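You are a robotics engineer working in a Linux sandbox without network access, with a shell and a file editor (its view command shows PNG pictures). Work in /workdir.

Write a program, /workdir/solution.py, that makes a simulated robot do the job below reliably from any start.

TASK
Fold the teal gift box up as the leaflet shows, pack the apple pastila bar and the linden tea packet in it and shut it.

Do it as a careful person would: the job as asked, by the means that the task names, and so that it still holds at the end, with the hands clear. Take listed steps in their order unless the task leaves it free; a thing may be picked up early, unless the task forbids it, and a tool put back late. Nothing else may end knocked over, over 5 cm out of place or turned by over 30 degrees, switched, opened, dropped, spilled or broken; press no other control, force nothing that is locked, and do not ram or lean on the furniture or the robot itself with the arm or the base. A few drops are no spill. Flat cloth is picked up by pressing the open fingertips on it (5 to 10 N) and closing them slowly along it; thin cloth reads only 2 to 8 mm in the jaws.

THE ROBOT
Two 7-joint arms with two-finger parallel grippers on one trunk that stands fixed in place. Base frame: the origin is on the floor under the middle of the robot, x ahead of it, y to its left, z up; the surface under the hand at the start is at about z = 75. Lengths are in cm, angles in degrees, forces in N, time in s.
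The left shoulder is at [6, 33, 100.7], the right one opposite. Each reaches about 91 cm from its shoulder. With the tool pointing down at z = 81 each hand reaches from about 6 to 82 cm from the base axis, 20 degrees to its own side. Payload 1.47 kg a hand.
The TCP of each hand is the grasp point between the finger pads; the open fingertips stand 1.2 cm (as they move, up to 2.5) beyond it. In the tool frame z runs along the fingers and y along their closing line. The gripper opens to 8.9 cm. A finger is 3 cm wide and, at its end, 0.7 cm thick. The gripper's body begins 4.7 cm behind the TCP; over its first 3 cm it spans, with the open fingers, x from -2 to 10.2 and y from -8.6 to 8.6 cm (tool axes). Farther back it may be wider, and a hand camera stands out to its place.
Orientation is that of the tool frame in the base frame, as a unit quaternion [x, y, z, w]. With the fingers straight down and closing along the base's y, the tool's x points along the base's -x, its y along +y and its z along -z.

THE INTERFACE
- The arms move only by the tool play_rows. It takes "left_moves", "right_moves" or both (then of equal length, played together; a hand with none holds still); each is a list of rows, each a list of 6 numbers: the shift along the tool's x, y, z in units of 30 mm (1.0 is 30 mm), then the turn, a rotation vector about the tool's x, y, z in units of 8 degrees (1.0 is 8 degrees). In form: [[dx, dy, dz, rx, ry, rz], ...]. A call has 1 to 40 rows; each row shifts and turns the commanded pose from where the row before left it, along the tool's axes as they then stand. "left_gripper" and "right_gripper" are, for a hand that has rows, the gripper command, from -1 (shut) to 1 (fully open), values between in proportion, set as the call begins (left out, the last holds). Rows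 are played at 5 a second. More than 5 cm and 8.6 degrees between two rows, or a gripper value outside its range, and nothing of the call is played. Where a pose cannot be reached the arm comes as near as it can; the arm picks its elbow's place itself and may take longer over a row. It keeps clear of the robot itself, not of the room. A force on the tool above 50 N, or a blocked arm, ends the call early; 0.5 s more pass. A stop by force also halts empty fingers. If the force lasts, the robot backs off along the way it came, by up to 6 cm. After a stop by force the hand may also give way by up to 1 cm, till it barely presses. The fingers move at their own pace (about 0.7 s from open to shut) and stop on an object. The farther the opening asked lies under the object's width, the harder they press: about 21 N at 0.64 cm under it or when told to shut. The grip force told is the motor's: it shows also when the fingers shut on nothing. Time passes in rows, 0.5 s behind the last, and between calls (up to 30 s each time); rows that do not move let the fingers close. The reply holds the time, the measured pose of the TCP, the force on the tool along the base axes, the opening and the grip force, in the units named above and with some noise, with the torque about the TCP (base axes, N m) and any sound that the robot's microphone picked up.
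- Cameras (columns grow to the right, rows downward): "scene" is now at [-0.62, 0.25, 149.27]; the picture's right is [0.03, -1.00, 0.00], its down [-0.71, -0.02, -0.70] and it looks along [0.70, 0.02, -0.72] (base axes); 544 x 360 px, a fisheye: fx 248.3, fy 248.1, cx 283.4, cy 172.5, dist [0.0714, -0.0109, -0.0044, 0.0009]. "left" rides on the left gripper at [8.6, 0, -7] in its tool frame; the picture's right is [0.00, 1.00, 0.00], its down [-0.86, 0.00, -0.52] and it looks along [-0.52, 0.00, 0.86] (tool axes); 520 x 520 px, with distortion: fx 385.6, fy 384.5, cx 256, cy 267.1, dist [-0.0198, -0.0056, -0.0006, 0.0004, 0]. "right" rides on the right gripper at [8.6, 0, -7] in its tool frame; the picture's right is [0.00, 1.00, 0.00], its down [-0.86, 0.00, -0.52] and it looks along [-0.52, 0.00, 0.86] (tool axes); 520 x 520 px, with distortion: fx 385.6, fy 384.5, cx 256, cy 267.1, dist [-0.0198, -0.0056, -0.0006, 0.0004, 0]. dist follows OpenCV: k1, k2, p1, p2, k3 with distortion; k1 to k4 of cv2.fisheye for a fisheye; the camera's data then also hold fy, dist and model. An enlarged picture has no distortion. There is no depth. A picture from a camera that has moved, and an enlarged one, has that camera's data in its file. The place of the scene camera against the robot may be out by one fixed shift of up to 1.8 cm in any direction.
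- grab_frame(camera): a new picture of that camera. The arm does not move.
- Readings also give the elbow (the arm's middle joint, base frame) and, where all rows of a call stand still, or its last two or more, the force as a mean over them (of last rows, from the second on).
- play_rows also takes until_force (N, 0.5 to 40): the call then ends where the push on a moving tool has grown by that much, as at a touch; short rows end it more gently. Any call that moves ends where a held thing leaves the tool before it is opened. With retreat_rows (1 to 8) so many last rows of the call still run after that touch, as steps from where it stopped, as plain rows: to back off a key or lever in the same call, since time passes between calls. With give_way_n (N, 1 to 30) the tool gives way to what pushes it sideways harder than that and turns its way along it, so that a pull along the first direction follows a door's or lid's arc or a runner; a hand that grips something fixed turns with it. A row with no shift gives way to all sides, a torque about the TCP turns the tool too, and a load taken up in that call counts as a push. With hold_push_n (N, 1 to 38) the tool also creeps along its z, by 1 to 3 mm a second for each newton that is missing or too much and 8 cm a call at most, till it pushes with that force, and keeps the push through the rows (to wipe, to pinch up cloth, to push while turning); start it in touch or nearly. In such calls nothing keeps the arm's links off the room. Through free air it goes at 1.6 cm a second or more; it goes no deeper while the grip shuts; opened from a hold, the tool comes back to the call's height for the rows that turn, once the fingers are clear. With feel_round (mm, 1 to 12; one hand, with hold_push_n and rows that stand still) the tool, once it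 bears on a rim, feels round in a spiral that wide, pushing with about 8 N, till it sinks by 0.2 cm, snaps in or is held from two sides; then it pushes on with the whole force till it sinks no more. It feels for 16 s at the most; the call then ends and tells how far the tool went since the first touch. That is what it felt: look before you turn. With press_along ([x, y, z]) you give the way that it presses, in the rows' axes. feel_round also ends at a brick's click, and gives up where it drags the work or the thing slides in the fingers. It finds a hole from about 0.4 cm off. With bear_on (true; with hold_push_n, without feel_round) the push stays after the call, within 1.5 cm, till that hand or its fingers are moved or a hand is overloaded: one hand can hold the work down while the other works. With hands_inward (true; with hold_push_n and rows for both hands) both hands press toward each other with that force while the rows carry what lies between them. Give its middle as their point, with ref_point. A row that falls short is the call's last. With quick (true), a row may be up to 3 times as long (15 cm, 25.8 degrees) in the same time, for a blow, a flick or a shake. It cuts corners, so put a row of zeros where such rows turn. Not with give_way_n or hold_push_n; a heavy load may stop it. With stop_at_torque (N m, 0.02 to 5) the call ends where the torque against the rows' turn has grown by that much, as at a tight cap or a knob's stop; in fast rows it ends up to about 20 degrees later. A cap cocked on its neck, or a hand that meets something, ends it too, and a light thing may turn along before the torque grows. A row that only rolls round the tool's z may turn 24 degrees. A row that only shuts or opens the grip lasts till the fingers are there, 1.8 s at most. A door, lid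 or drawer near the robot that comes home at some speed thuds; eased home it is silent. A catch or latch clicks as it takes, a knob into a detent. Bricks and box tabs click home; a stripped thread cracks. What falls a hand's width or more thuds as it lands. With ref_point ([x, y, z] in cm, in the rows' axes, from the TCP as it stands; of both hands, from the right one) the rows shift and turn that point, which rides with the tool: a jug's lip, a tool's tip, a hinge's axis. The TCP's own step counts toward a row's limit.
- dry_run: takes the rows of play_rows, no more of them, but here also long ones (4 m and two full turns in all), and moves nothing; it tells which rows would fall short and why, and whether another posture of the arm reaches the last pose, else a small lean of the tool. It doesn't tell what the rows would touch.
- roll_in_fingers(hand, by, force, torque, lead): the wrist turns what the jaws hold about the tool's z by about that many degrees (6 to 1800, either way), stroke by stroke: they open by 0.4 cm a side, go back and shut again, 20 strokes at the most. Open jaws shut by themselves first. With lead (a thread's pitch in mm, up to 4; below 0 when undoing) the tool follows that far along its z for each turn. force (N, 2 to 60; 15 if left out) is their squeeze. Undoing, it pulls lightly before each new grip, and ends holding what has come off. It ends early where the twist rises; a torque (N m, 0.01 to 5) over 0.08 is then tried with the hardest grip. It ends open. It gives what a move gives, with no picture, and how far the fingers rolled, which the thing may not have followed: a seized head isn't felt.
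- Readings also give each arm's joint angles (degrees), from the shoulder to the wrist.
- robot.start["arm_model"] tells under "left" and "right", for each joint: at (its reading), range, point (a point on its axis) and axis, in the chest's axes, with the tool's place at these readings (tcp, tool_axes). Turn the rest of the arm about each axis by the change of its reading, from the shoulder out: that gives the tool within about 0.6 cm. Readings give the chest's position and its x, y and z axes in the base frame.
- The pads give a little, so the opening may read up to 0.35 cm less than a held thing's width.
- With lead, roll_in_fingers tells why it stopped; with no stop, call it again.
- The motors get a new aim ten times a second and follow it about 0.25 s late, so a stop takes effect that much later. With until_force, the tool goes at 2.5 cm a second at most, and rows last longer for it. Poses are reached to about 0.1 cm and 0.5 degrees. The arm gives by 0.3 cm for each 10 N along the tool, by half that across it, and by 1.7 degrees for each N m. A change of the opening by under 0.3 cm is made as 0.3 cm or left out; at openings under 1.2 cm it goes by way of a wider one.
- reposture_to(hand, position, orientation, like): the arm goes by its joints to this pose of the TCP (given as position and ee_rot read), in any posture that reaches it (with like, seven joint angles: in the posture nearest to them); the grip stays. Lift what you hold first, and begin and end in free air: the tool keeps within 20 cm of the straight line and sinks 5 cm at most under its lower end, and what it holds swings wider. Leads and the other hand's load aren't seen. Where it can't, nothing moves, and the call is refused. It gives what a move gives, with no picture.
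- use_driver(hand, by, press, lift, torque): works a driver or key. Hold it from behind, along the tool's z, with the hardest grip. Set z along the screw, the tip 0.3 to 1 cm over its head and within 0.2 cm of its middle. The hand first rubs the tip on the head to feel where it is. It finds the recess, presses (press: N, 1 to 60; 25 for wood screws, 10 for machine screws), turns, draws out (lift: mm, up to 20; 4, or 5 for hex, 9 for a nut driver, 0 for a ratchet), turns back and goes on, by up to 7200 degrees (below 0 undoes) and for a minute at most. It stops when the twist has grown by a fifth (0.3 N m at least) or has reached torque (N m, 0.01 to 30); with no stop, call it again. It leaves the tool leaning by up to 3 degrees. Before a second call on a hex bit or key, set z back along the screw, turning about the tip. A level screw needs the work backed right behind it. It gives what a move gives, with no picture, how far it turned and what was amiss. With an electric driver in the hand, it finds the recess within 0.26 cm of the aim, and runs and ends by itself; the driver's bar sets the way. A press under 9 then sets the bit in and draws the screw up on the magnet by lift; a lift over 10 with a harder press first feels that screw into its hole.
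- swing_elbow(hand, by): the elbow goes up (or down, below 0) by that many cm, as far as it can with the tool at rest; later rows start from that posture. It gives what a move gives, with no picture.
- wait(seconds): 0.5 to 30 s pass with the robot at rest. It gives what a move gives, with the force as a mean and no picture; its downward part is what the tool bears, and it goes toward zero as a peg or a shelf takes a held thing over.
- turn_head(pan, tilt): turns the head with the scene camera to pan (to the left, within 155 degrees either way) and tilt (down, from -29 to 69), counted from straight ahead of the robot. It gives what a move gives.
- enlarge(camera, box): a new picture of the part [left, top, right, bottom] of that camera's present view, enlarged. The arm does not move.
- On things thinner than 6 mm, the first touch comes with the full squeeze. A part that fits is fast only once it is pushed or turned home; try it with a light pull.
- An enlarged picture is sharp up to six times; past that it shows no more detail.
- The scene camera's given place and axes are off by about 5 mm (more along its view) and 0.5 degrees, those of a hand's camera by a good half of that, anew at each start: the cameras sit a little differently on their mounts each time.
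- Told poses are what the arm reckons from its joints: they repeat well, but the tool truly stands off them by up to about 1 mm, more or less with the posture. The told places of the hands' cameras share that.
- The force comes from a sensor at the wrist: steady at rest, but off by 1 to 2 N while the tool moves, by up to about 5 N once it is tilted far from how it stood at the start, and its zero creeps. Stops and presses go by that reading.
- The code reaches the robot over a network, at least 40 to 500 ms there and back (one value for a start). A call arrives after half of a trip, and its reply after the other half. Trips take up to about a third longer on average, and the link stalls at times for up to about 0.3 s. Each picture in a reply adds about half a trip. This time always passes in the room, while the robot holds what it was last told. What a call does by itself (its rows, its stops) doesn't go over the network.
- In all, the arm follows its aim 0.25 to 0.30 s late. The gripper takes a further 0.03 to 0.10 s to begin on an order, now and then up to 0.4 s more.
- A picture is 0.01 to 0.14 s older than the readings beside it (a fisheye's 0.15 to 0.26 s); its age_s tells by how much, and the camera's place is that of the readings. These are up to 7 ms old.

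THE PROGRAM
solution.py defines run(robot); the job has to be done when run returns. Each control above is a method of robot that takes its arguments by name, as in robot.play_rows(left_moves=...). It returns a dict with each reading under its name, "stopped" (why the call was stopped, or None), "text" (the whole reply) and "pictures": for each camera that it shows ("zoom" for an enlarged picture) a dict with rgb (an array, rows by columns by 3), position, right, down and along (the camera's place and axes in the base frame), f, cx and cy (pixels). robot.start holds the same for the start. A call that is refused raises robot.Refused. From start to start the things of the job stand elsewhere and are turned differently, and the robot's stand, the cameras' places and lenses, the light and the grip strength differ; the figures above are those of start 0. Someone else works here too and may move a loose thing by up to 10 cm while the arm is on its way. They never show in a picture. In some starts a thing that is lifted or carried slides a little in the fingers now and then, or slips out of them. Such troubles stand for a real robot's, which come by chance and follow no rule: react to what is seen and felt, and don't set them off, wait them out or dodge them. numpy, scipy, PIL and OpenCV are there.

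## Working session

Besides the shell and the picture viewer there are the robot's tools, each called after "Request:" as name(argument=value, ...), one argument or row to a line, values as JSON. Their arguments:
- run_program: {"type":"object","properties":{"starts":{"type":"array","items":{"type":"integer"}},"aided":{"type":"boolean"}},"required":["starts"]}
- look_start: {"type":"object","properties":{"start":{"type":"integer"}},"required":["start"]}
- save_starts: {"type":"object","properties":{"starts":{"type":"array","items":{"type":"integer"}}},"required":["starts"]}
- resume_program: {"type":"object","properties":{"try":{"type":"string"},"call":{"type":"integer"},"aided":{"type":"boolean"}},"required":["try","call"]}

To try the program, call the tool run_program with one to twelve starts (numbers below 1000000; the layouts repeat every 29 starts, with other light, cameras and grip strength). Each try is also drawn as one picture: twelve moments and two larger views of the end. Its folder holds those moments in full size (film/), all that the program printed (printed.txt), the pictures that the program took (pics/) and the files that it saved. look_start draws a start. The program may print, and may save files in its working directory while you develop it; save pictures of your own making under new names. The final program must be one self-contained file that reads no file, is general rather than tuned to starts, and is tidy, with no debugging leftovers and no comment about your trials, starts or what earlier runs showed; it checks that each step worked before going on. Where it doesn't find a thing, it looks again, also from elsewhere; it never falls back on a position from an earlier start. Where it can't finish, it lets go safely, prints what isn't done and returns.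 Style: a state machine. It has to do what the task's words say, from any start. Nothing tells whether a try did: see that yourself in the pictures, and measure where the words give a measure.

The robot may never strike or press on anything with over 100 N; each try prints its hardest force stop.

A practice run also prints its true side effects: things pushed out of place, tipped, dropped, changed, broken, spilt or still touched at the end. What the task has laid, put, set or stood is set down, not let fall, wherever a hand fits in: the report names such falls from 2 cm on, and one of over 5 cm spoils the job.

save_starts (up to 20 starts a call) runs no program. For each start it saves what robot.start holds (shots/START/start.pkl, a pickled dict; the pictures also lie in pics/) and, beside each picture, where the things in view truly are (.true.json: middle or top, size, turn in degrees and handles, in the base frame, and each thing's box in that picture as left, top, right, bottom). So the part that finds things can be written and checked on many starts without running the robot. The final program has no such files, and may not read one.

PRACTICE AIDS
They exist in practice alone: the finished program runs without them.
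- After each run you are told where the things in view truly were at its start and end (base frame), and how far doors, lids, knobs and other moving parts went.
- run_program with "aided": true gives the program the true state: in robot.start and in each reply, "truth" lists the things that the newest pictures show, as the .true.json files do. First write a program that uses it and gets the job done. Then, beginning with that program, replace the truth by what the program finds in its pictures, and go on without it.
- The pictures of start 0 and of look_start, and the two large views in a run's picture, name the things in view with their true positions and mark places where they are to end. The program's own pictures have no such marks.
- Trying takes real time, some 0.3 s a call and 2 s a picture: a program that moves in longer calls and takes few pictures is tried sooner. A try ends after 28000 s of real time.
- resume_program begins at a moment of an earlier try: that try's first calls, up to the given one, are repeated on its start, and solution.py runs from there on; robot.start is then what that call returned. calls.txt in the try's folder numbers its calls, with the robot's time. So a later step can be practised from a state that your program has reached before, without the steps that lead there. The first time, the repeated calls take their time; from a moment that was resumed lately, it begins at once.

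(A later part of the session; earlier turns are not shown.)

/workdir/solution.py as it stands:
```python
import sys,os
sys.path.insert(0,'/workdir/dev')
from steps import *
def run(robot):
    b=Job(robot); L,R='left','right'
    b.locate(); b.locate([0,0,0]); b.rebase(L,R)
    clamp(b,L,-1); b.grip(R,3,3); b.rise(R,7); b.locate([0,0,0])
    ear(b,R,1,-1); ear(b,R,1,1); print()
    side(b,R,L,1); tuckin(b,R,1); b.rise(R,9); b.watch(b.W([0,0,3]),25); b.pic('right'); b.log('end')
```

```bash
cd /workdir; ls; wc -l dev/*.py solution.py
```

```text
dev
pics
runs
shots
solution.py
start0
   81 dev/geo.py
   28 dev/kin.py
  129 dev/lib.py
   11 dev/mont.py
   30 dev/ortho.py
   98 dev/prim.py
   76 dev/steps.py
   11 dev/top.py
    9 solution.py
  473 total
```

```bash
cd /workdir; cat dev/lib.py dev/prim.py
```

```text
import numpy as np
from scipy.spatial.transform import Rotation as Rot
np.set_printoptions(precision=2,suppress=True,linewidth=200)
def unit(v):
    v=np.asarray(v,float); return v/np.linalg.norm(v)
def rz(a): return Rot.from_euler('z',a,degrees=True).as_matrix()
def ry(a): return Rot.from_euler('y',a,degrees=True).as_matrix()
def rx(a): return Rot.from_euler('x',a,degrees=True).as_matrix()
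def frame(z,x):
    z=unit(z); x=np.asarray(x,float); x=unit(x-z*(x@z)); return np.c_[x,np.cross(z,x),z]
DOWN=frame([0,0,-1],[-1,0,0])
from kin import Chain
import pickle
class Bot:
    def __init__(s,robot):
        st=robot.start if 'arm_model' in robot.start else pickle.load(open('/workdir/shots/5/start.pkl','rb'))
        s.ch={h:Chain(st,h) for h in('left','right')}
        s.r=robot; s.last=robot.start; s.cmd={}; s.truth={}
        s.note(robot.start)
        for h in('left','right'): s.cmd[h]=s.pose(h)
    def note(s,r):
        if 'left_position' in r: s.last=r
        for t in r.get('truth') or []: s.truth[t['name'].replace('teal gift box ','')]=t
        s.seen=[t['name'].replace('teal gift box ','') for t in r.get('truth') or []]
        return r
    def pose(s,h):
        return np.array(s.last[h+'_position'],float),Rot.from_quat(s.last[h+'_ee_rot']).as_matrix()
    def force(s,h): return np.array(s.last[h+'_ft_force'])
    def rows(s,h,way,n):
        p,R=s.cmd[h]; out=[]
        for (q,Q),k in zip(way,n):
            p0,R0=p,R; rv=Rot.from_matrix(R0.T@Q).as_rotvec()
            for i in range(1,k+1):
                pn=p0+(np.asarray(q)-p0)*i/k; Rn=R0@Rot.from_rotvec(rv*i/k).as_matrix()
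                out.append([float(v) for v in np.r_[R.T@(pn-p)/3,np.degrees(Rot.from_matrix(R.T@Rn).as_rotvec())/8]]); p,R=pn,Rn
        return out
    def go(s,left=None,right=None,step=3.,turn=7.,lg=None,rg=None,still=0,**kw):
        W={h:(w if isinstance(w,list) else [w]) for h,w in(('left',left),('right',right)) if w is not None}
        m=max(len(w) for w in W.values()); n=[1]*m
        for h,w in W.items():
            while len(w)<m: w.append(w[-1])
            p,R=s.cmd[h]
            for i,(q,Q) in enumerate(w):
                n[i]=max(n[i],int(np.ceil(np.linalg.norm(np.asarray(q)-p)/step-1e-6)),int(np.ceil(np.degrees(Rot.from_matrix(R.T@Q).magnitude())/turn-1e-6))); p,R=np.asarray(q),Q
        rows={h:s.rows(h,w,n)+[[0.]*6]*still for h,w in W.items()}
        N=sum(n)+still
        for i in range(0,N,40):
            a={h+'_moves':v[i:i+40] for h,v in rows.items()}
            if lg is not None: a['left_gripper']=lg
            if rg is not None: a['right_gripper']=rg
            r=s.note(s.r.play_rows(**a,**kw))
            if r['stopped']: break
        for h,w in W.items():
            p,R=s.pose(h)
            e=np.linalg.norm(p-w[-1][0])
            if not r['stopped'] and 'hold_push_n' in kw: s.cmd[h]=(p,R)
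            elif r['stopped'] or e>1.0 or 'give_way_n' in kw:
                if 'until_force' not in kw or not r['stopped']: print('  !',h,'err',p-w[-1][0],[x[:150] for x in s.extra(r)] if not 'by as much as was asked' in str(r['stopped']) else 'touch')
                s.cmd[h]=(p,R)
                if not r['stopped'] and e>1 and 'hold_push_n' not in kw and 'give_way_n' not in kw: s.show('SHORT'); print(s.q(h)); raise RuntimeError('short')
            else: s.cmd[h]=(np.asarray(w[-1][0],float),w[-1][1])
        for k in r:
            if 'sound' in k or 'heard' in k: print('  sound',r[k])
        return r
    def press(s,h,f,d=(0,0,-1),n=12):
        d=unit(d)
        for i in range(n):
            have=-s.force(h)@d
            if abs(have-f)<max(.7,.2*f): break
            p,R=s.cmd[h]; s.go(**{h:(p+d*np.clip((f-have)*.03+(.05 if have<.7 else 0),-.25,.25),R)},still=1)
    def rebase(s,*hs):
        for h in hs: s.cmd[h]=s.pose(h)
    def q(s,h): return np.array(s.last[h+'_joint angles'],float)
    def route(s,h,p,R):
        p0,R0=s.cmd[h]; p=np.asarray(p,float); best=None
        ax=np.cross(R0[:,2],R[:,2]); ang=np.arctan2(np.linalg.norm(ax),R0[:,2]@R[:,2]); sw=ax/(np.linalg.norm(ax)+1e-12)*ang
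        M=(Rot.from_rotvec(sw).as_matrix()@R0).T@R; tw=np.degrees(np.arctan2(M[1,0],M[0,0]))
        for t in (tw,tw-360*np.sign(tw)):
            n=max(1,int(np.ceil(max(abs(t)/7,np.degrees(ang)/7,np.hypot(t,np.degrees(ang))/7.5,np.linalg.norm(p-p0)/4))))
            way=[(p0+(p-p0)*i/n,Rot.from_rotvec(sw*i/n).as_matrix()@R0@rz(t*i/n)) for i in range(1,n+1)]
            q=s.q(h); cost=abs(t)*.01
            for w in way:
                q,e=s.ch[h].ik(*w,q); cost+=e*10+max(0,abs(q[6])-165)
            if best is None or cost<best[0]: best=(cost,way)
        return best[1]
    def reach(s,left=None,right=None,**kw):
        W={h:s.route(h,*w) for h,w in(('left',left),('right',right)) if w is not None}
        return s.go(**W,step=4.5,turn=8.2,**kw)
    def extra(s,r):
        return [l for l in r['text'].split('\n') if not l.startswith(('clock','left_','right_','chest','head','left joints allow','right joints allow'))]
    def post(s,h,p,R,like=None):
        kw={} if like is None else {'like':[float(v) for v in like]}
        r=s.note(s.r.reposture_to(hand=h,position=[float(v) for v in p],orientation=[float(v) for v in Rot.from_matrix(R).as_quat()],**kw))
        s.cmd[h]=(np.asarray(p,float),R); print('post',h,s.pose(h)[0]-p,r[h+'_joint angles'],s.extra(r)); return r
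    def grip(s,h,w,n=1):
        return s.go(**{h:s.cmd[h],h[0]+'g':w/8.9*2-1},still=n-1)
    def show(s,tag=''):
        print(tag,'t',s.last['clock'],*[f"| {h[0]} {s.pose(h)[0]} F {s.force(h)} w {s.last[h+'_gripper_width']} g {s.last[h+'_grasp_force']}" for h in('left','right')])
    def loc(s,h):
        c,B=s.box(); p,R=s.pose(h); w=s.last[h+'_gripper_width']
        return B.T@(p+R[:,2]*tip(w)-c)
    def st(s,tag='',hands=('left','right')):
        b=s.truth['teal gift box']; c,B=s.box()
        sh=lambda n:''.join(x[0] for x in n.split()).upper() if ' ' in n else n
        print(tag,*[f"{h[0]}{s.loc(h).round(2)} F{(B.T@s.force(h)).round(1)} w{s.last[h+'_gripper_width']}" for h in hands],'box',b['centre'],int(b['yaw']),b['tilt'],' '.join(f"{sh(n)}={t['now']:.0f}" for n,t in s.truth.items() if 'now' in t and n in s.seen and abs(t['now'])>0.5))
    def box(s):
        b=s.truth['teal gift box']; c=np.array(b['centre'][:2]); yaw=b['yaw']
        L={'front wall':(0,-5.4),'back wall':(0,5.4),'right outer wall':(8.83,0),'left outer wall':(-8.83,0)}
        A=[(0,0)]; P=[c]
        for n,l in L.items():
            if n in s.seen: A.append(l); P.append(s.truth[n]['pivot'][:2])
        if len(A)>2:
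            A=np.array(A,float); P=np.array(P); a=A-A.mean(0); p=P-P.mean(0)
            y2=np.degrees(np.arctan2((a[:,0]*p[:,1]-a[:,1]*p[:,0]).sum(),(a*p).sum())); yaw+=np.clip((y2-yaw+180)%360-180,-.5,.5)
            c=P.mean(0)-rz(yaw)[:2,:2]@A.mean(0)
        return np.array([*c,75.0]),rz(yaw)
    def angles(s):
        b=s.truth['teal gift box']
        print('   box',b['centre'],b['yaw'],b['tilt'],{n:t['now'] for n,t in s.truth.items() if 'now' in t and n in s.seen and abs(t['now'])>0.5})
    def pic(s,c): return s.note(s.r.grab_frame(camera=c))['pictures'][c]
    def zoom(s,c,box): return s.note(s.r.enlarge(camera=c,box=[int(v) for v in box]))['pictures']['zoom']
def tip(w): return 1.2-4.204+np.sqrt(5.5**2-(3.5465-(8.89-w)/2)**2)
def at(point,R,local): return (np.asarray(point,float)-R@np.asarray(local,float),R)
from ortho import project
def watch(b,P,r=25):
    if not hasattr(b,'scene'): b.scene=b.r.start['pictures']['scene'] if 'scene' in b.r.start.get('pictures',{}) else b.pic('scene')
    c={k:(np.array(v) if isinstance(v,(list,tuple)) else v) for k,v in b.scene.items()}
    u,v=project(c,P); return b.zoom('scene',[max(u-r,0),max(v-r,0),min(u+r,543),min(v+r,359)])
Bot.watch=watch
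from lib import *
import geo
TIP=np.array([0,0,2.42]); BALL=np.array([0,0,1.42]); UP=np.array([0,0,1.])
def v3(v): return np.array([*v,0.][:3],float) if len(v)==2 else np.asarray(v,float)
def tool(lean,cam):
    """lean: (x,y) degrees toward which the hand's body lies"""
    return frame([-np.tan(np.radians(lean[0])),-np.tan(np.radians(lean[1])),-1],v3(cam))
def plane_tool(d,lean,cam):
    t=np.radians(lean); return frame(-np.sin(t)*v3(d)-np.cos(t)*UP,v3(cam))
def lowest(R,w): return min((v@R[2]).min() for n,(v,_,_) in geo.hand(w).items() if n[0]=='f')
SH={'front wall':'F','back wall':'B','lid':'lid','tuck flap':'T'}
for s_ in('left','right'):
    for n_,k_ in(('front ear','fe'),('back ear','be'),('outer wall','o'),('wall top','t'),('inner wall','i'),('lid wing','w')): SH[s_+' '+n_]=s_[0].upper()+k_
class Job(Bot):
    def locate(s,P=None):
        if P is None: s.pic('scene')
        else: s.watch(s.W(P),30)
        s.c,s.B=s.box()
    def W(s,p): return s.c+s.B@np.asarray(p,float)
    def P(s,p,R,local=TIP): return at(s.W(p),s.B@R,local)
    def Fb(s,h): return s.B.T@np.array(s.last.get(h+'_mean force',s.last[h+'_ft_force']))
    def log(s,tag,h=None,only=None):
        c,B=s.box(); d=s.B.T@(c-s.c); a=np.degrees(np.arctan2(s.B[:,1]@B[:,0],s.B[:,0]@B[:,0]))
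        o=f"{tag}:"+(str(s.Fb(h).round(1)).replace(' ','',0) if h else '')+' '+' '.join(f"{SH[n]}{t['now']:.0f}" for n,t in s.truth.items() if n in SH and n in s.seen and abs(t['now'])>1.5 and (only is None or SH[n] in only))
        if np.abs(d).max()>.25 or abs(a)>1.2: o+=f" d{d[0]:.1f},{d[1]:.1f},{a:.0f}"
        if s.truth['teal gift box']['tilt']>1: o+=f" tilt{s.truth['teal gift box']['tilt']}"
        print(' '.join(o.split()),end=' | ')
    def mv(s,h,way,w=None,**kw):
        if w is not None: kw[h[0]+'g']=w/8.9*2-1
        return s.go(**{h:way},**kw)
    def push(s,h,way,f,along,**kw):
        R=s.cmd[h][1]; W=way if isinstance(way,list) else [way]
        r=s.go(**{h:way},hold_push_n=f,press_along=[float(v) for v in R.T@s.B@unit(along)],**kw); return r
    def over(s,p,R,w,z):
        q=np.array([p[0],p[1],0.]); P=s.P(q,R,[0,0,tip(w)]); P[0][2]=s.c[2]+z-lowest(R,w); return P
    def hold(s,h,p,R,f=25,w=0,up=6):
        P=s.over(p,R,w,.8); s.reach(**{h:(P[0]+UP*up,P[1]),h[0]+'g':w/8.9*2-1}); s.mv(h,P,step=2)
        s.push(h,P,f,-UP,still=6,bear_on=True)
    def lift(s,h,d,edge,r,cam,height,f,tilt,w=3.5,parts=4):
        d=v3(d); edge=v3(edge); R=plane_tool(d,4,cam); side=np.sign(R[:,1]@d); pad=[0,side*w/2,tip(w)]
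        loc=lambda:s.B.T@(s.pose(h)[0]+s.pose(h)[1]@pad-s.c)
        s.reach(**{h:s.P(edge+d*.7+UP*4,R,pad),h[0]+'g':w/8.9*2-1}); s.mv(h,s.P(edge+d*.7+UP*.5,R,pad),step=2,still=2)
        s.mv(h,s.P(edge+d*.7-UP*.3,R,pad),step=.1,until_force=2); z0=loc()[2]
        for i in range(12):
            p,R0=s.cmd[h]; have=s.Fb(h)@d if i else 0
            if have>f*.85: break
            s.mv(h,(p-s.B@d*(.3 if have<1 else (f-have)*.05),R0),step=.15,still=2)
        s.log(f'z0={z0:.2f} e={(loc()-edge)@d:.2f}',h); edge=loc()*[1,1,0]
        zs=np.linspace(0,height,parts+1); g=lambda z:UP*z-d*(r-np.sqrt(r*r-z*z))
        for z0_,z1 in zip(zs,zs[1:]):
            p,R0=s.cmd[h]; t=np.radians(tilt*(z0_+z1)/2/height)
            s.push(h,[(p+s.B@(g(z)-g(z0_)),R0) for z in np.linspace(z0_,z1,4)[1:]],f,-d*np.cos(t)-UP*np.sin(t),step=min(.25,height/20)); s.log(f'{z1:.1f}',h)
        s.mv(h,(s.cmd[h][0]+s.B@d*(1.5+r-np.sqrt(r*r-height**2)),s.cmd[h][1]),step=1.5); s.log('off',h)
        return pad,z0,edge
    def scoop(s,h,d,edge,r,cam,pad,z0,ang,depth=2,w=3.5,lean=40):
        d=v3(d); edge=v3(edge); R=plane_tool(d,lean,cam); z=z0+.48*np.sin(np.radians(lean))
        s.mv(h,[s.P(edge+d*1.5+UP*2,R,pad),s.P(edge+d*1.5+UP*(z+.05),R,pad)],step=1.5,still=1); s.log('low',h)
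        s.mv(h,s.P(edge-d*depth+UP*(z+.05),R,pad),step=.6); s.log('in',h)
        H=edge-d*r; rr=r-depth
        s.mv(h,[s.P(H+rr*(d*np.cos(t)+UP*np.sin(t)),R,pad) for t in np.linspace(np.arcsin(.7/rr),np.radians(ang),8)],step=1); s.log('scoop',h)
    def ball(s,H,d,r,a,R):
        t=np.radians(a); d=v3(d); return s.P(v3(H)+UP*.15+r*(d*np.cos(t)+UP*np.sin(t))+1.3*(d*np.sin(t)-UP*np.cos(t)),R,BALL)
    def arc(s,h,H,d,r,a0,a1,R,**kw):
        return s.mv(h,[s.ball(H,d,r,a,R) for a in np.linspace(a0,a1,int(abs(a1-a0)/8)+2)],step=kw.pop('step',1.5),**kw)
def about(pose,point,axis,a):
    Q=Rot.from_rotvec(unit(axis)*np.radians(a)).as_matrix(); p,R=pose
    return (point+Q@(p-point),Q@R)
def _turn(s,h,point,axis,a,**kw):
    P=s.cmd[h]; n=int(abs(a)/6)+1
    return s.mv(h,[about(P,s.W(point),s.B@v3(axis),a*i/n) for i in range(1,n+1)],**kw)
Job.turn=_turn
def _Mb(s,h): return s.B.T@np.array(s.last[h+'_moment'])
Job.Mb=_Mb
def _park(s,h,p=None,up=4,cam=(1,0,0)):
    s.rise(h,up)
    p=np.array([42,(1 if h=='left' else -1)*36,102.]) if p is None else np.asarray(p,float)
    s.reach(**{h:(p,frame([0,0,-1],cam))})
Job.park=_park
def _flift(s,h,d,edge,cam,f,height,w=3.5):
    d=v3(d); edge=v3(edge); R=plane_tool(d,4,cam); side=np.sign(R[:,1]@d); pad=[0,side*w/2,tip(w)]
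    loc=lambda:s.B.T@(s.pose(h)[0]+s.pose(h)[1]@pad-s.c)
    s.reach(**{h:s.P(edge+d*.7+UP*4,R,pad),h[0]+'g':w/8.9*2-1}); s.mv(h,s.P(edge+d*.7+UP*.5,R,pad),step=2,still=2)
    s.mv(h,s.P(edge+d*.7-UP*.3,R,pad),step=.1,until_force=2); z0=loc()[2]
    for i in range(12):
        p,R0=s.cmd[h]; have=s.Fb(h)@d if i else 0
        if have>f*.85: break
        s.mv(h,(p-s.B@d*(.3 if have<1 else (f-have)*.05),R0),step=.15,still=2)
    s.log(f'z0={z0:.2f} e={(loc()-edge)@d:.2f}',h)
    for i in range(6):
        dz=height-loc()[2]
        if dz<.3: break
        p,R0=s.cmd[h]; s.push(h,(p+UP*min(dz,1.5),R0),f,-d,step=.1); s.log(f'{loc()[2]:.1f}',h)
    return R,pad,z0
Job.flift=_flift
def _rise(s,h,up=4,d=UP):
    R=s.cmd[h][1]; n=int(up/2.5)+1
    r=s.note(s.r.play_rows(**{h+'_moves':[[float(v) for v in R.T@d*up/n/3]+[0,0,0]]*n+[[0]*6]})); s.rebase(h)
Job.rise=_rise
```

```bash
cd /workdir; cat dev/steps.py solution.py; cat dev/geo.py
```

```text
from prim import *
ITEM={'bar':('apple pastila bar',4.0),'tea':('linden tea packet',5.2)}
def item(b,k):
    t=b.truth[ITEM[k][0]]; return np.array(t['centre'],float),t['yaw']
def down(yaw,h):
    R=min((frame([0,0,-1],rz(yaw+a)[:,0]) for a in(0,180)),key=lambda R:-R[0,0]); return R
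def pick(b,h,k):
    c,yaw=item(b,k); w=ITEM[k][1]; R=down(yaw,h); p=np.array([*c[:2],75.3+tip(w)])
    b.reach(**{h:(p+UP*8,R),h[0]+'g':(w+2.5)/8.9*2-1}); b.mv(h,(p,R),step=2); b.grip(h,w-.35,4)
    print('pick',k,b.last[h+'_gripper_width'],b.last[h+'_grasp_force'],end=' | '); b.mv(h,(p+UP*3,R)); return p,R
def shift(b,h,k,xy):
    p,R=pick(b,h,k); q=np.array([*xy,p[2]]); b.mv(h,[(q+UP*3,R),(q+UP*.1,R)]); b.grip(h,ITEM[k][1]+2,3); b.rise(h,8)
def handle(b,h,x,cam,lean=0,a=88,w=4):
    R=rx(90-a)@tool((lean,0),cam); t=np.radians(a); u=np.array([0,-np.cos(t),np.sin(t)]); p=v3((x,-5.4))+UP*.15+u*3.9
    b.reach(**{h:b.P(p+u*5,R),h[0]+'g':w/8.9*2-1}); b.mv(h,b.P(p,R),step=2); b.grip(h,0,4)
def padof(R,d,w): return [0,np.sign(R[:,1]@v3(d))*w/2,tip(w)]
def ray(H,d,r,a): t=np.radians(a); return v3(H)+UP*.15+r*(v3(d)*np.cos(t)+UP*np.sin(t))
def back(b,K,F,cam):
    H=v3((0,-5.4))+UP*.15; HB=(0,5.4); d=(0,1); w=6
    b.turn(F,H,(-1,0),-53,still=2); b.log('up',F)
    R=plane_tool(d,52,cam); pad=padof(R,d,w)
    b.reach(**{K:b.P((0,31,4),R,pad),K[0]+'g':w/8.9*2-1}); b.mv(K,[b.P((0,31,1.0),R,pad),b.P((0,25,1.0),R,pad)],step=1.5); b.log('in',K)
    b.turn(F,H,(-1,0),45,still=2); b.log('back',F)
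    b.grip(F,4,3); b.rise(F,5,-b.cmd[F][1][:,2]); b.log('free'); b.locate([0,0,0])
    R0=tool((0,-20),(0,-1)); P=b.over((0,-2.0),R0,5,.8); ax=-P[1][:,2]
    b.reach(**{F:(P[0]+ax*9,P[1]),F[0]+'g':5/8.9*2-1}); b.mv(F,P,step=2); b.push(F,P,22,-UP,still=6,bear_on=True); b.log('held',F); b.locate([0,0,0]); b.watch(b.W([0,14,5]),22)
    for a0,a1 in((4,50),(50,85),(85,98),(98,48)):
        b.mv(K,[b.P(ray(HB,d,19.3,a),R,pad) for a in np.linspace(a0,a1,8)],step=2); b.log(a1,K)
    b.mv(K,b.P(ray(HB,d,26,40),R,pad)); b.log('rel',F); print()
    R=plane_tool(d,55,cam)
    b.mv(K,[b.P((0,24,5),R,BALL),b.ball(HB,d,5.2,45,R)],w=0); b.log('near',K); b.locate([0,0,0]); b.watch(b.W([0,8,5]),22)
    b.arc(K,HB,d,5.2,45,75,R); R=plane_tool(d,45,cam)
    for a0,a1 in((80,100),(100,125),(125,140),(140,150),(150,160)): b.arc(K,HB,d,4.8,a0,a1,R,still=2); b.log(a1,K)
    b.r.wait(seconds=10)
    b.arc(K,HB,d,4.8,160,70,R); b.log('rest',F)
    b.mv(K,b.P((0,20,3),plane_tool(d,55,cam),BALL)); b.mv(K,b.P((0,26,8),R,BALL)); b.park(K)
    b.rise(F,12,ax); b.locate([0,0,0]); b.log('end')
def carry(b,h,xy,yaw):
    y0=np.degrees(np.arctan2(b.B[1,0],b.B[0,0])); a=(yaw-y0+180)%360-180; n=int(abs(a)/5)+2; P=b.cmd[h]; d=np.array([*xy,75])-b.c
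    b.mv(h,[(Q[0]+d*i/n,Q[1]) for i in range(1,n+1) for Q in[about(P,b.c,UP,a*i/n)]],step=2,still=2); b.locate([0,0,0])
def ear(b,h,s,t,end=(-3,3.1)):
    P=lambda u,v,l,z=1.4:b.P((s*(8.5+u),t*(5.5-v),z),tool((s*l,0),(0,-1)))
    b.reach(**{h:P(9,-3,48,8),h[0]+'g':-1}); b.mv(h,[P(8,-3,48),P(3.5,-3,48)],step=2); b.watch(b.W([s*10,t*4,3]),14)
    for u,v,l in((3.2,-1,48),(2.2,1,48),(.4,3,44),(-1.8,3.6,30),(*end,27)):
        b.mv(h,P(u,v,l),step=1)
    b.r.wait(seconds=3)
    b.mv(h,[P(-1.8,3.6,27),P(.5,3.2,40),P(4,3,48),P(7,3,48,6)],step=1.5); b.log('ear',h,only=('F','B','Lfe','Lbe','Rfe','Rbe'))
def side(b,h,g,s):
    d=(s,0); w=6.2; HS=(s*8.83,0); cam=(0,-1); m=lambda x,z:v3((s*x,0,z))
    b.turn(g,(-s*8.83,0,0),(0,-s),8,still=2); b.watch(b.W([s*14,0,3]),16); b.log('roll',g,SIDE[s])
    R=plane_tool(d,52,cam); pad=padof(R,d,w)
    b.reach(**{h:b.P(m(25,4),R,pad),h[0]+'g':w/8.9*2-1}); b.mv(h,[b.P(m(25,1),R,pad),b.P(m(19.3,1),R,pad)],step=1.5)
    b.turn(g,(-s*8.83,0,0),(0,-s),-8); b.log('down',g,SIDE[s])
    for a0,a1 in((5,40),(40,70),(70,90)): b.mv(h,[b.P(ray(HS,d,10.5,a),R,pad) for a in np.linspace(a0,a1,6)],step=1.5); b.log(a1,h,SIDE[s])
    T=(s*8.5,0,6.5)
    for a0,a1 in((90,130),(130,170)): b.mv(h,[b.P(ray(T,d,4.2,a)+UP*.3,R,pad) for a in np.linspace(a0,a1,6)],step=1); b.log(a1,h,SIDE[s])
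    b.mv(h,[b.P(m(x,z),R,pad) for x,z in((7,10),(12,10.5),(19,10),(19,4.3))],step=2); b.log('rel',h,SIDE[s]); print()
def say(b):
    ex=[x[:120] for x in b.extra(b.last) if 'stops so far' not in x]
    if ex: print(ex,end=' ')
def tuckin(b,h,s):
    d=(s,0); w=6.2; cam=(0,-1); m=lambda x,z:v3((s*x,0,z)); R=plane_tool(d,52,cam); pad=padof(R,d,w)
    b.mv(h,b.P(m(9.1,4.3),R,pad),step=1)
    for l,w,z in((35,5.8,4.3),(18,5.4,4.3),(0,4.8,4),(0,4.2,2.8),(0,3,2.8),(0,2,2.8),(0,0,2.8),(0,0,2),(0,0,1)):
        R=plane_tool(d,l,cam); pad=padof(R,d,max(w,1)); b.mv(h,b.P(m(9.0,z),R,pad),w=w,step=.5,turn=4,still=3); say(b)
        if w<5: b.log(f'{w},{z}',h,only=SIDE[s])
    print(b.last[h+'_gripper_width']); b.grip(h,3,4); b.log('open',h,only=SIDE[s])
SIDE={s:[k+x for x in('o','t','i')]+['B','F'] for s,k in((1,'R'),(-1,'L'))}
def clamp(b,h,s,y=.4):
    R=tool((0,0),(0,-1)); P=lambda z:b.P((s*8.5,y,z),R)
    b.reach(**{h:P(9),h[0]+'g':3/8.9*2-1}); b.mv(h,P(2.9),step=2); b.grip(h,0,4); b.log('clamp',h)
    z=lambda:b.pose(h)[0][2]-75-2.42
    for i in range(8):
        b.rise(h,min(.9,z()-.7),-UP); b.log(f'{z():.1f}',h,'BF')
        if z()<1.0 or b.Fb(h)[2]>38: break
    b.rise(h,(b.Fb(h)[2]-8)*.05); b.log(f'ease {z():.1f}',h); print()
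import sys,os
sys.path.insert(0,'/workdir/dev')
from steps import *
def run(robot):
    b=Job(robot); L,R='left','right'
    b.locate(); b.locate([0,0,0]); b.rebase(L,R)
    clamp(b,L,-1); b.grip(R,3,3); b.rise(R,7); b.locate([0,0,0])
    ear(b,R,1,-1); ear(b,R,1,1); print()
    side(b,R,L,1); tuckin(b,R,1); b.rise(R,9); b.watch(b.W([0,0,3]),25); b.pic('right'); b.log('end')
import numpy as np,cv2
from scipy.spatial import ConvexHull
from scipy.spatial.transform import Rotation as Rot
Z=np.array([0,0,1.])
def _panels():
    P={'floor':(None,None,None,[(-8.83,-5.4),(8.83,-5.4),(8.83,5.4),(-8.83,5.4)]),
     'front':('floor',(0,-5.4),(0,-1),[(-8.5,-5.4),(-8.5,-11.65),(8.5,-11.65),(8.5,-5.4)]),
     'back':('floor',(0,5.4),(0,1),[(-8.5,5.4),(8.5,5.4),(8.5,11.71),(-8.5,11.71)]),
     'lid':('back',(0,11.71),(0,1),[(-7.7,11.71),(7.7,11.71),(7.7,22.15),(-7.7,22.15)]),
     'tuck':('lid',(0,22.15),(0,1),[(-7.25,22.15),(7.25,22.15),(7.25,25.8),(6.7,27.2),(5.3,27.8),(-5.3,27.8),(-6.7,27.2),(-7.25,25.8)])}
    for s,n in((1,'R'),(-1,'L')):
        m=lambda q:[(s*x,y) for x,y in q]
        for t,w in((-1,'front'),(1,'back')):
            P[n+w]=(w,(s*8.5,0),(s,0),m([(8.5,t*5.7),(13.45,t*5.7),(13.45,t*10.2),(12.2,t*11.45),(8.5,t*11.45)]))
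        P[n+'outer']=('floor',(s*8.83,0),(s,0),m([(8.83,-5.55),(15.13,-5.55),(15.13,5.55),(8.83,5.55)]))
        P[n+'top']=(n+'outer',(s*15.13,0),(s,0),m([(15.13,-5.3),(15.81,-5.3),(15.81,5.3),(15.13,5.3)]))
        P[n+'inner']=(n+'top',(s*15.81,0),(s,0),m([(15.81,-5.15),(21.85,-4.85),(21.85,4.85),(15.81,5.15)]))
        P[n+'wing']=('lid',(s*7.7,0),(s,0),m([(7.7,11.8),(13.1,16.3),(13.1,19.5),(7.7,21.4)]))
    return P
PANELS=_panels()
def frames(A):
    F={'floor':(np.eye(3),np.zeros(3))}
    for n,(par,h,d,_) in PANELS.items():
        if par is None: continue
        h=np.array([*h,.15]); Q=Rot.from_rotvec(np.cross([*d,0],Z)*np.radians(A.get(n,0))).as_matrix(); R,t=F[par]
        F[n]=(R@Q,t+R@(h-Q@h))
    return F
def polys(A):
    F=frames(A); return {n:np.c_[np.array(p[3]),np.full(len(p[3]),.15)]@F[n][0].T+F[n][1] for n,p in PANELS.items()}
_S={}
def _samp(n):
    if n not in _S:
        q=np.array(PANELS[n][3],float); o=[a+(b-a)*t for a,b in zip(q,np.roll(q,-1,0)) for t in np.linspace(0,1,int(np.linalg.norm(b-a)/.3)+2)]
        g=[(x,y) for x in np.arange(q[:,0].min(),q[:,0].max(),.4) for y in np.arange(q[:,1].min(),q[:,1].max(),.4) if cv2.pointPolygonTest(q.astype(np.float32),(x,y),False)>0]
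        o=np.array(o+g); _S[n]=np.c_[o,np.full(len(o),.15)]
    return _S[n]
def cloud(A,names=None):
    F=frames(A); return {n:_samp(n)@F[n][0].T+F[n][1] for n in (names or PANELS)}
def tip(w): return 1.2-4.204+np.sqrt(5.5**2-(3.5465-(8.89-w)/2)**2)
_H={}
def hand(w):
    w=round(w,1)
    if w in _H: return _H[w]
    t=tip(w); parts={}
    pr=lambda yz,x0,x1:np.array([(x,y,z) for y,z in yz for x in(x0,x1)])
    circ=lambda c,r:[(c[0]+r*np.cos(a),c[1]+r*np.sin(a)) for a in np.arange(8)*np.pi/4]
    for s,n in((1,'+'),(-1,'-')):
        parts['f'+n]=pr([(s*(w/2+u),t-v) for u,v in[(0,0),(.48,0),(1.25,.7),(3.4,5.6),(3.4,6.6),(2.4,7),(.3,5),(0,4)]],-1.5,1.5)
        parts['k'+n]=pr(circ((s*(w/2+2.6),t-6.1),.9)+circ((s*3.5,-9.1),1.2)+circ((s*(w/2+1.1),t-4.6),.7)+circ((s*2,-7.6),.8),-1.5,1.5)
    parts['body']=np.r_[pr([(-3.5,-6.5),(3.5,-6.5)],-2,2),pr([(-5.2,-9),(5.2,-9),(-4.5,-15),(4.5,-15)],-3.75,3.75)]
    parts['cam']=np.r_[pr([(-2.1,-4.7),(2.1,-4.7),(-2.1,-9.5),(2.1,-9.5)],6.8,10.2)]
    parts['stalk']=np.r_[pr([(-1,-8),(1,-8)],7,9.5),pr([(-1,-17),(1,-17),(-1,-14),(1,-14)],3,4.5)]
    parts['wrist']=np.array([(x,y,z) for x,y in circ((0,0),4.8) for z in(-15,-32)])
    out={}
    for n,v in parts.items():
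        h=ConvexHull(v); E=np.unique(h.equations.round(4),axis=0)
        pts=np.concatenate([v[a]+(v[b]-v[a])*np.linspace(0,1,int(np.linalg.norm(v[b]-v[a])/.7)+2)[:,None] for s in h.simplices for a,b in((s[0],s[1]),(s[1],s[2]),(s[0],s[2]))])
        out[n]=(v,E,np.unique(pts.round(1),axis=0))
    _H[w]=out; return out
def dist(pose,w,pts):
    p,R=pose; l=(pts-p)@R; return min(((l@E[:,:3].T+E[:,3]).max(1).min(),n) for n,(v,E,_) in hand(w).items())
def hpts(pose,w): return np.concatenate([x[2] for x in hand(w).values()])@pose[1].T+pose[0]
def clear(pose,w,A,skip=()):
    return sorted((round(d-.15,1),n,k) for n,c in cloud(A).items() if n not in skip for d,k in[dist(pose,w,c)])
def hh(a,wa,b,wb): return min(dist(a,wa,hpts(b,wb)),dist(b,wb,hpts(a,wa)))
def draw(states,views=((0,2),(1,2),(0,1)),res=7,file='pics/m.png',lim={0:(-28,28),1:(-25,31),2:(-2,32)}):
    rows=[]
    for A,hands in states:
        ims=[]
        for i,j in views:
            im=np.full((int(56*res) if (0,1) in views else int(34*res),int(56*res),3),255,np.uint8)
            px=lambda q:np.c_[(q[:,i]-lim[i][0])*res,im.shape[0]-(q[:,j]-lim[j][0])*res].astype(np.int32)
            if j==2: cv2.polylines(im,[px(np.array([[-30,-30,0],[35,35,0.]]))],0,(200,150,100))
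            for q in polys(A).values(): cv2.polylines(im,[px(q)],1,(110,130,0),1,cv2.LINE_AA)
            for k,((p,R),w) in enumerate(hands):
                for v,_,_ in hand(w).values(): cv2.polylines(im,[cv2.convexHull(px(v@R.T+p))],1,((0,0,220),(200,0,0))[k%2],1,cv2.LINE_AA)
            ims.append(im)
        rows.append(np.hstack(ims))
    per=max(1,3//len(views)*1) if len(views)>1 else 4
    while len(rows)%per: rows.append(rows[0]*0+255)
    cv2.imwrite(file,np.vstack([np.hstack(rows[i:i+per]) for i in range(0,len(rows),per)]))
```

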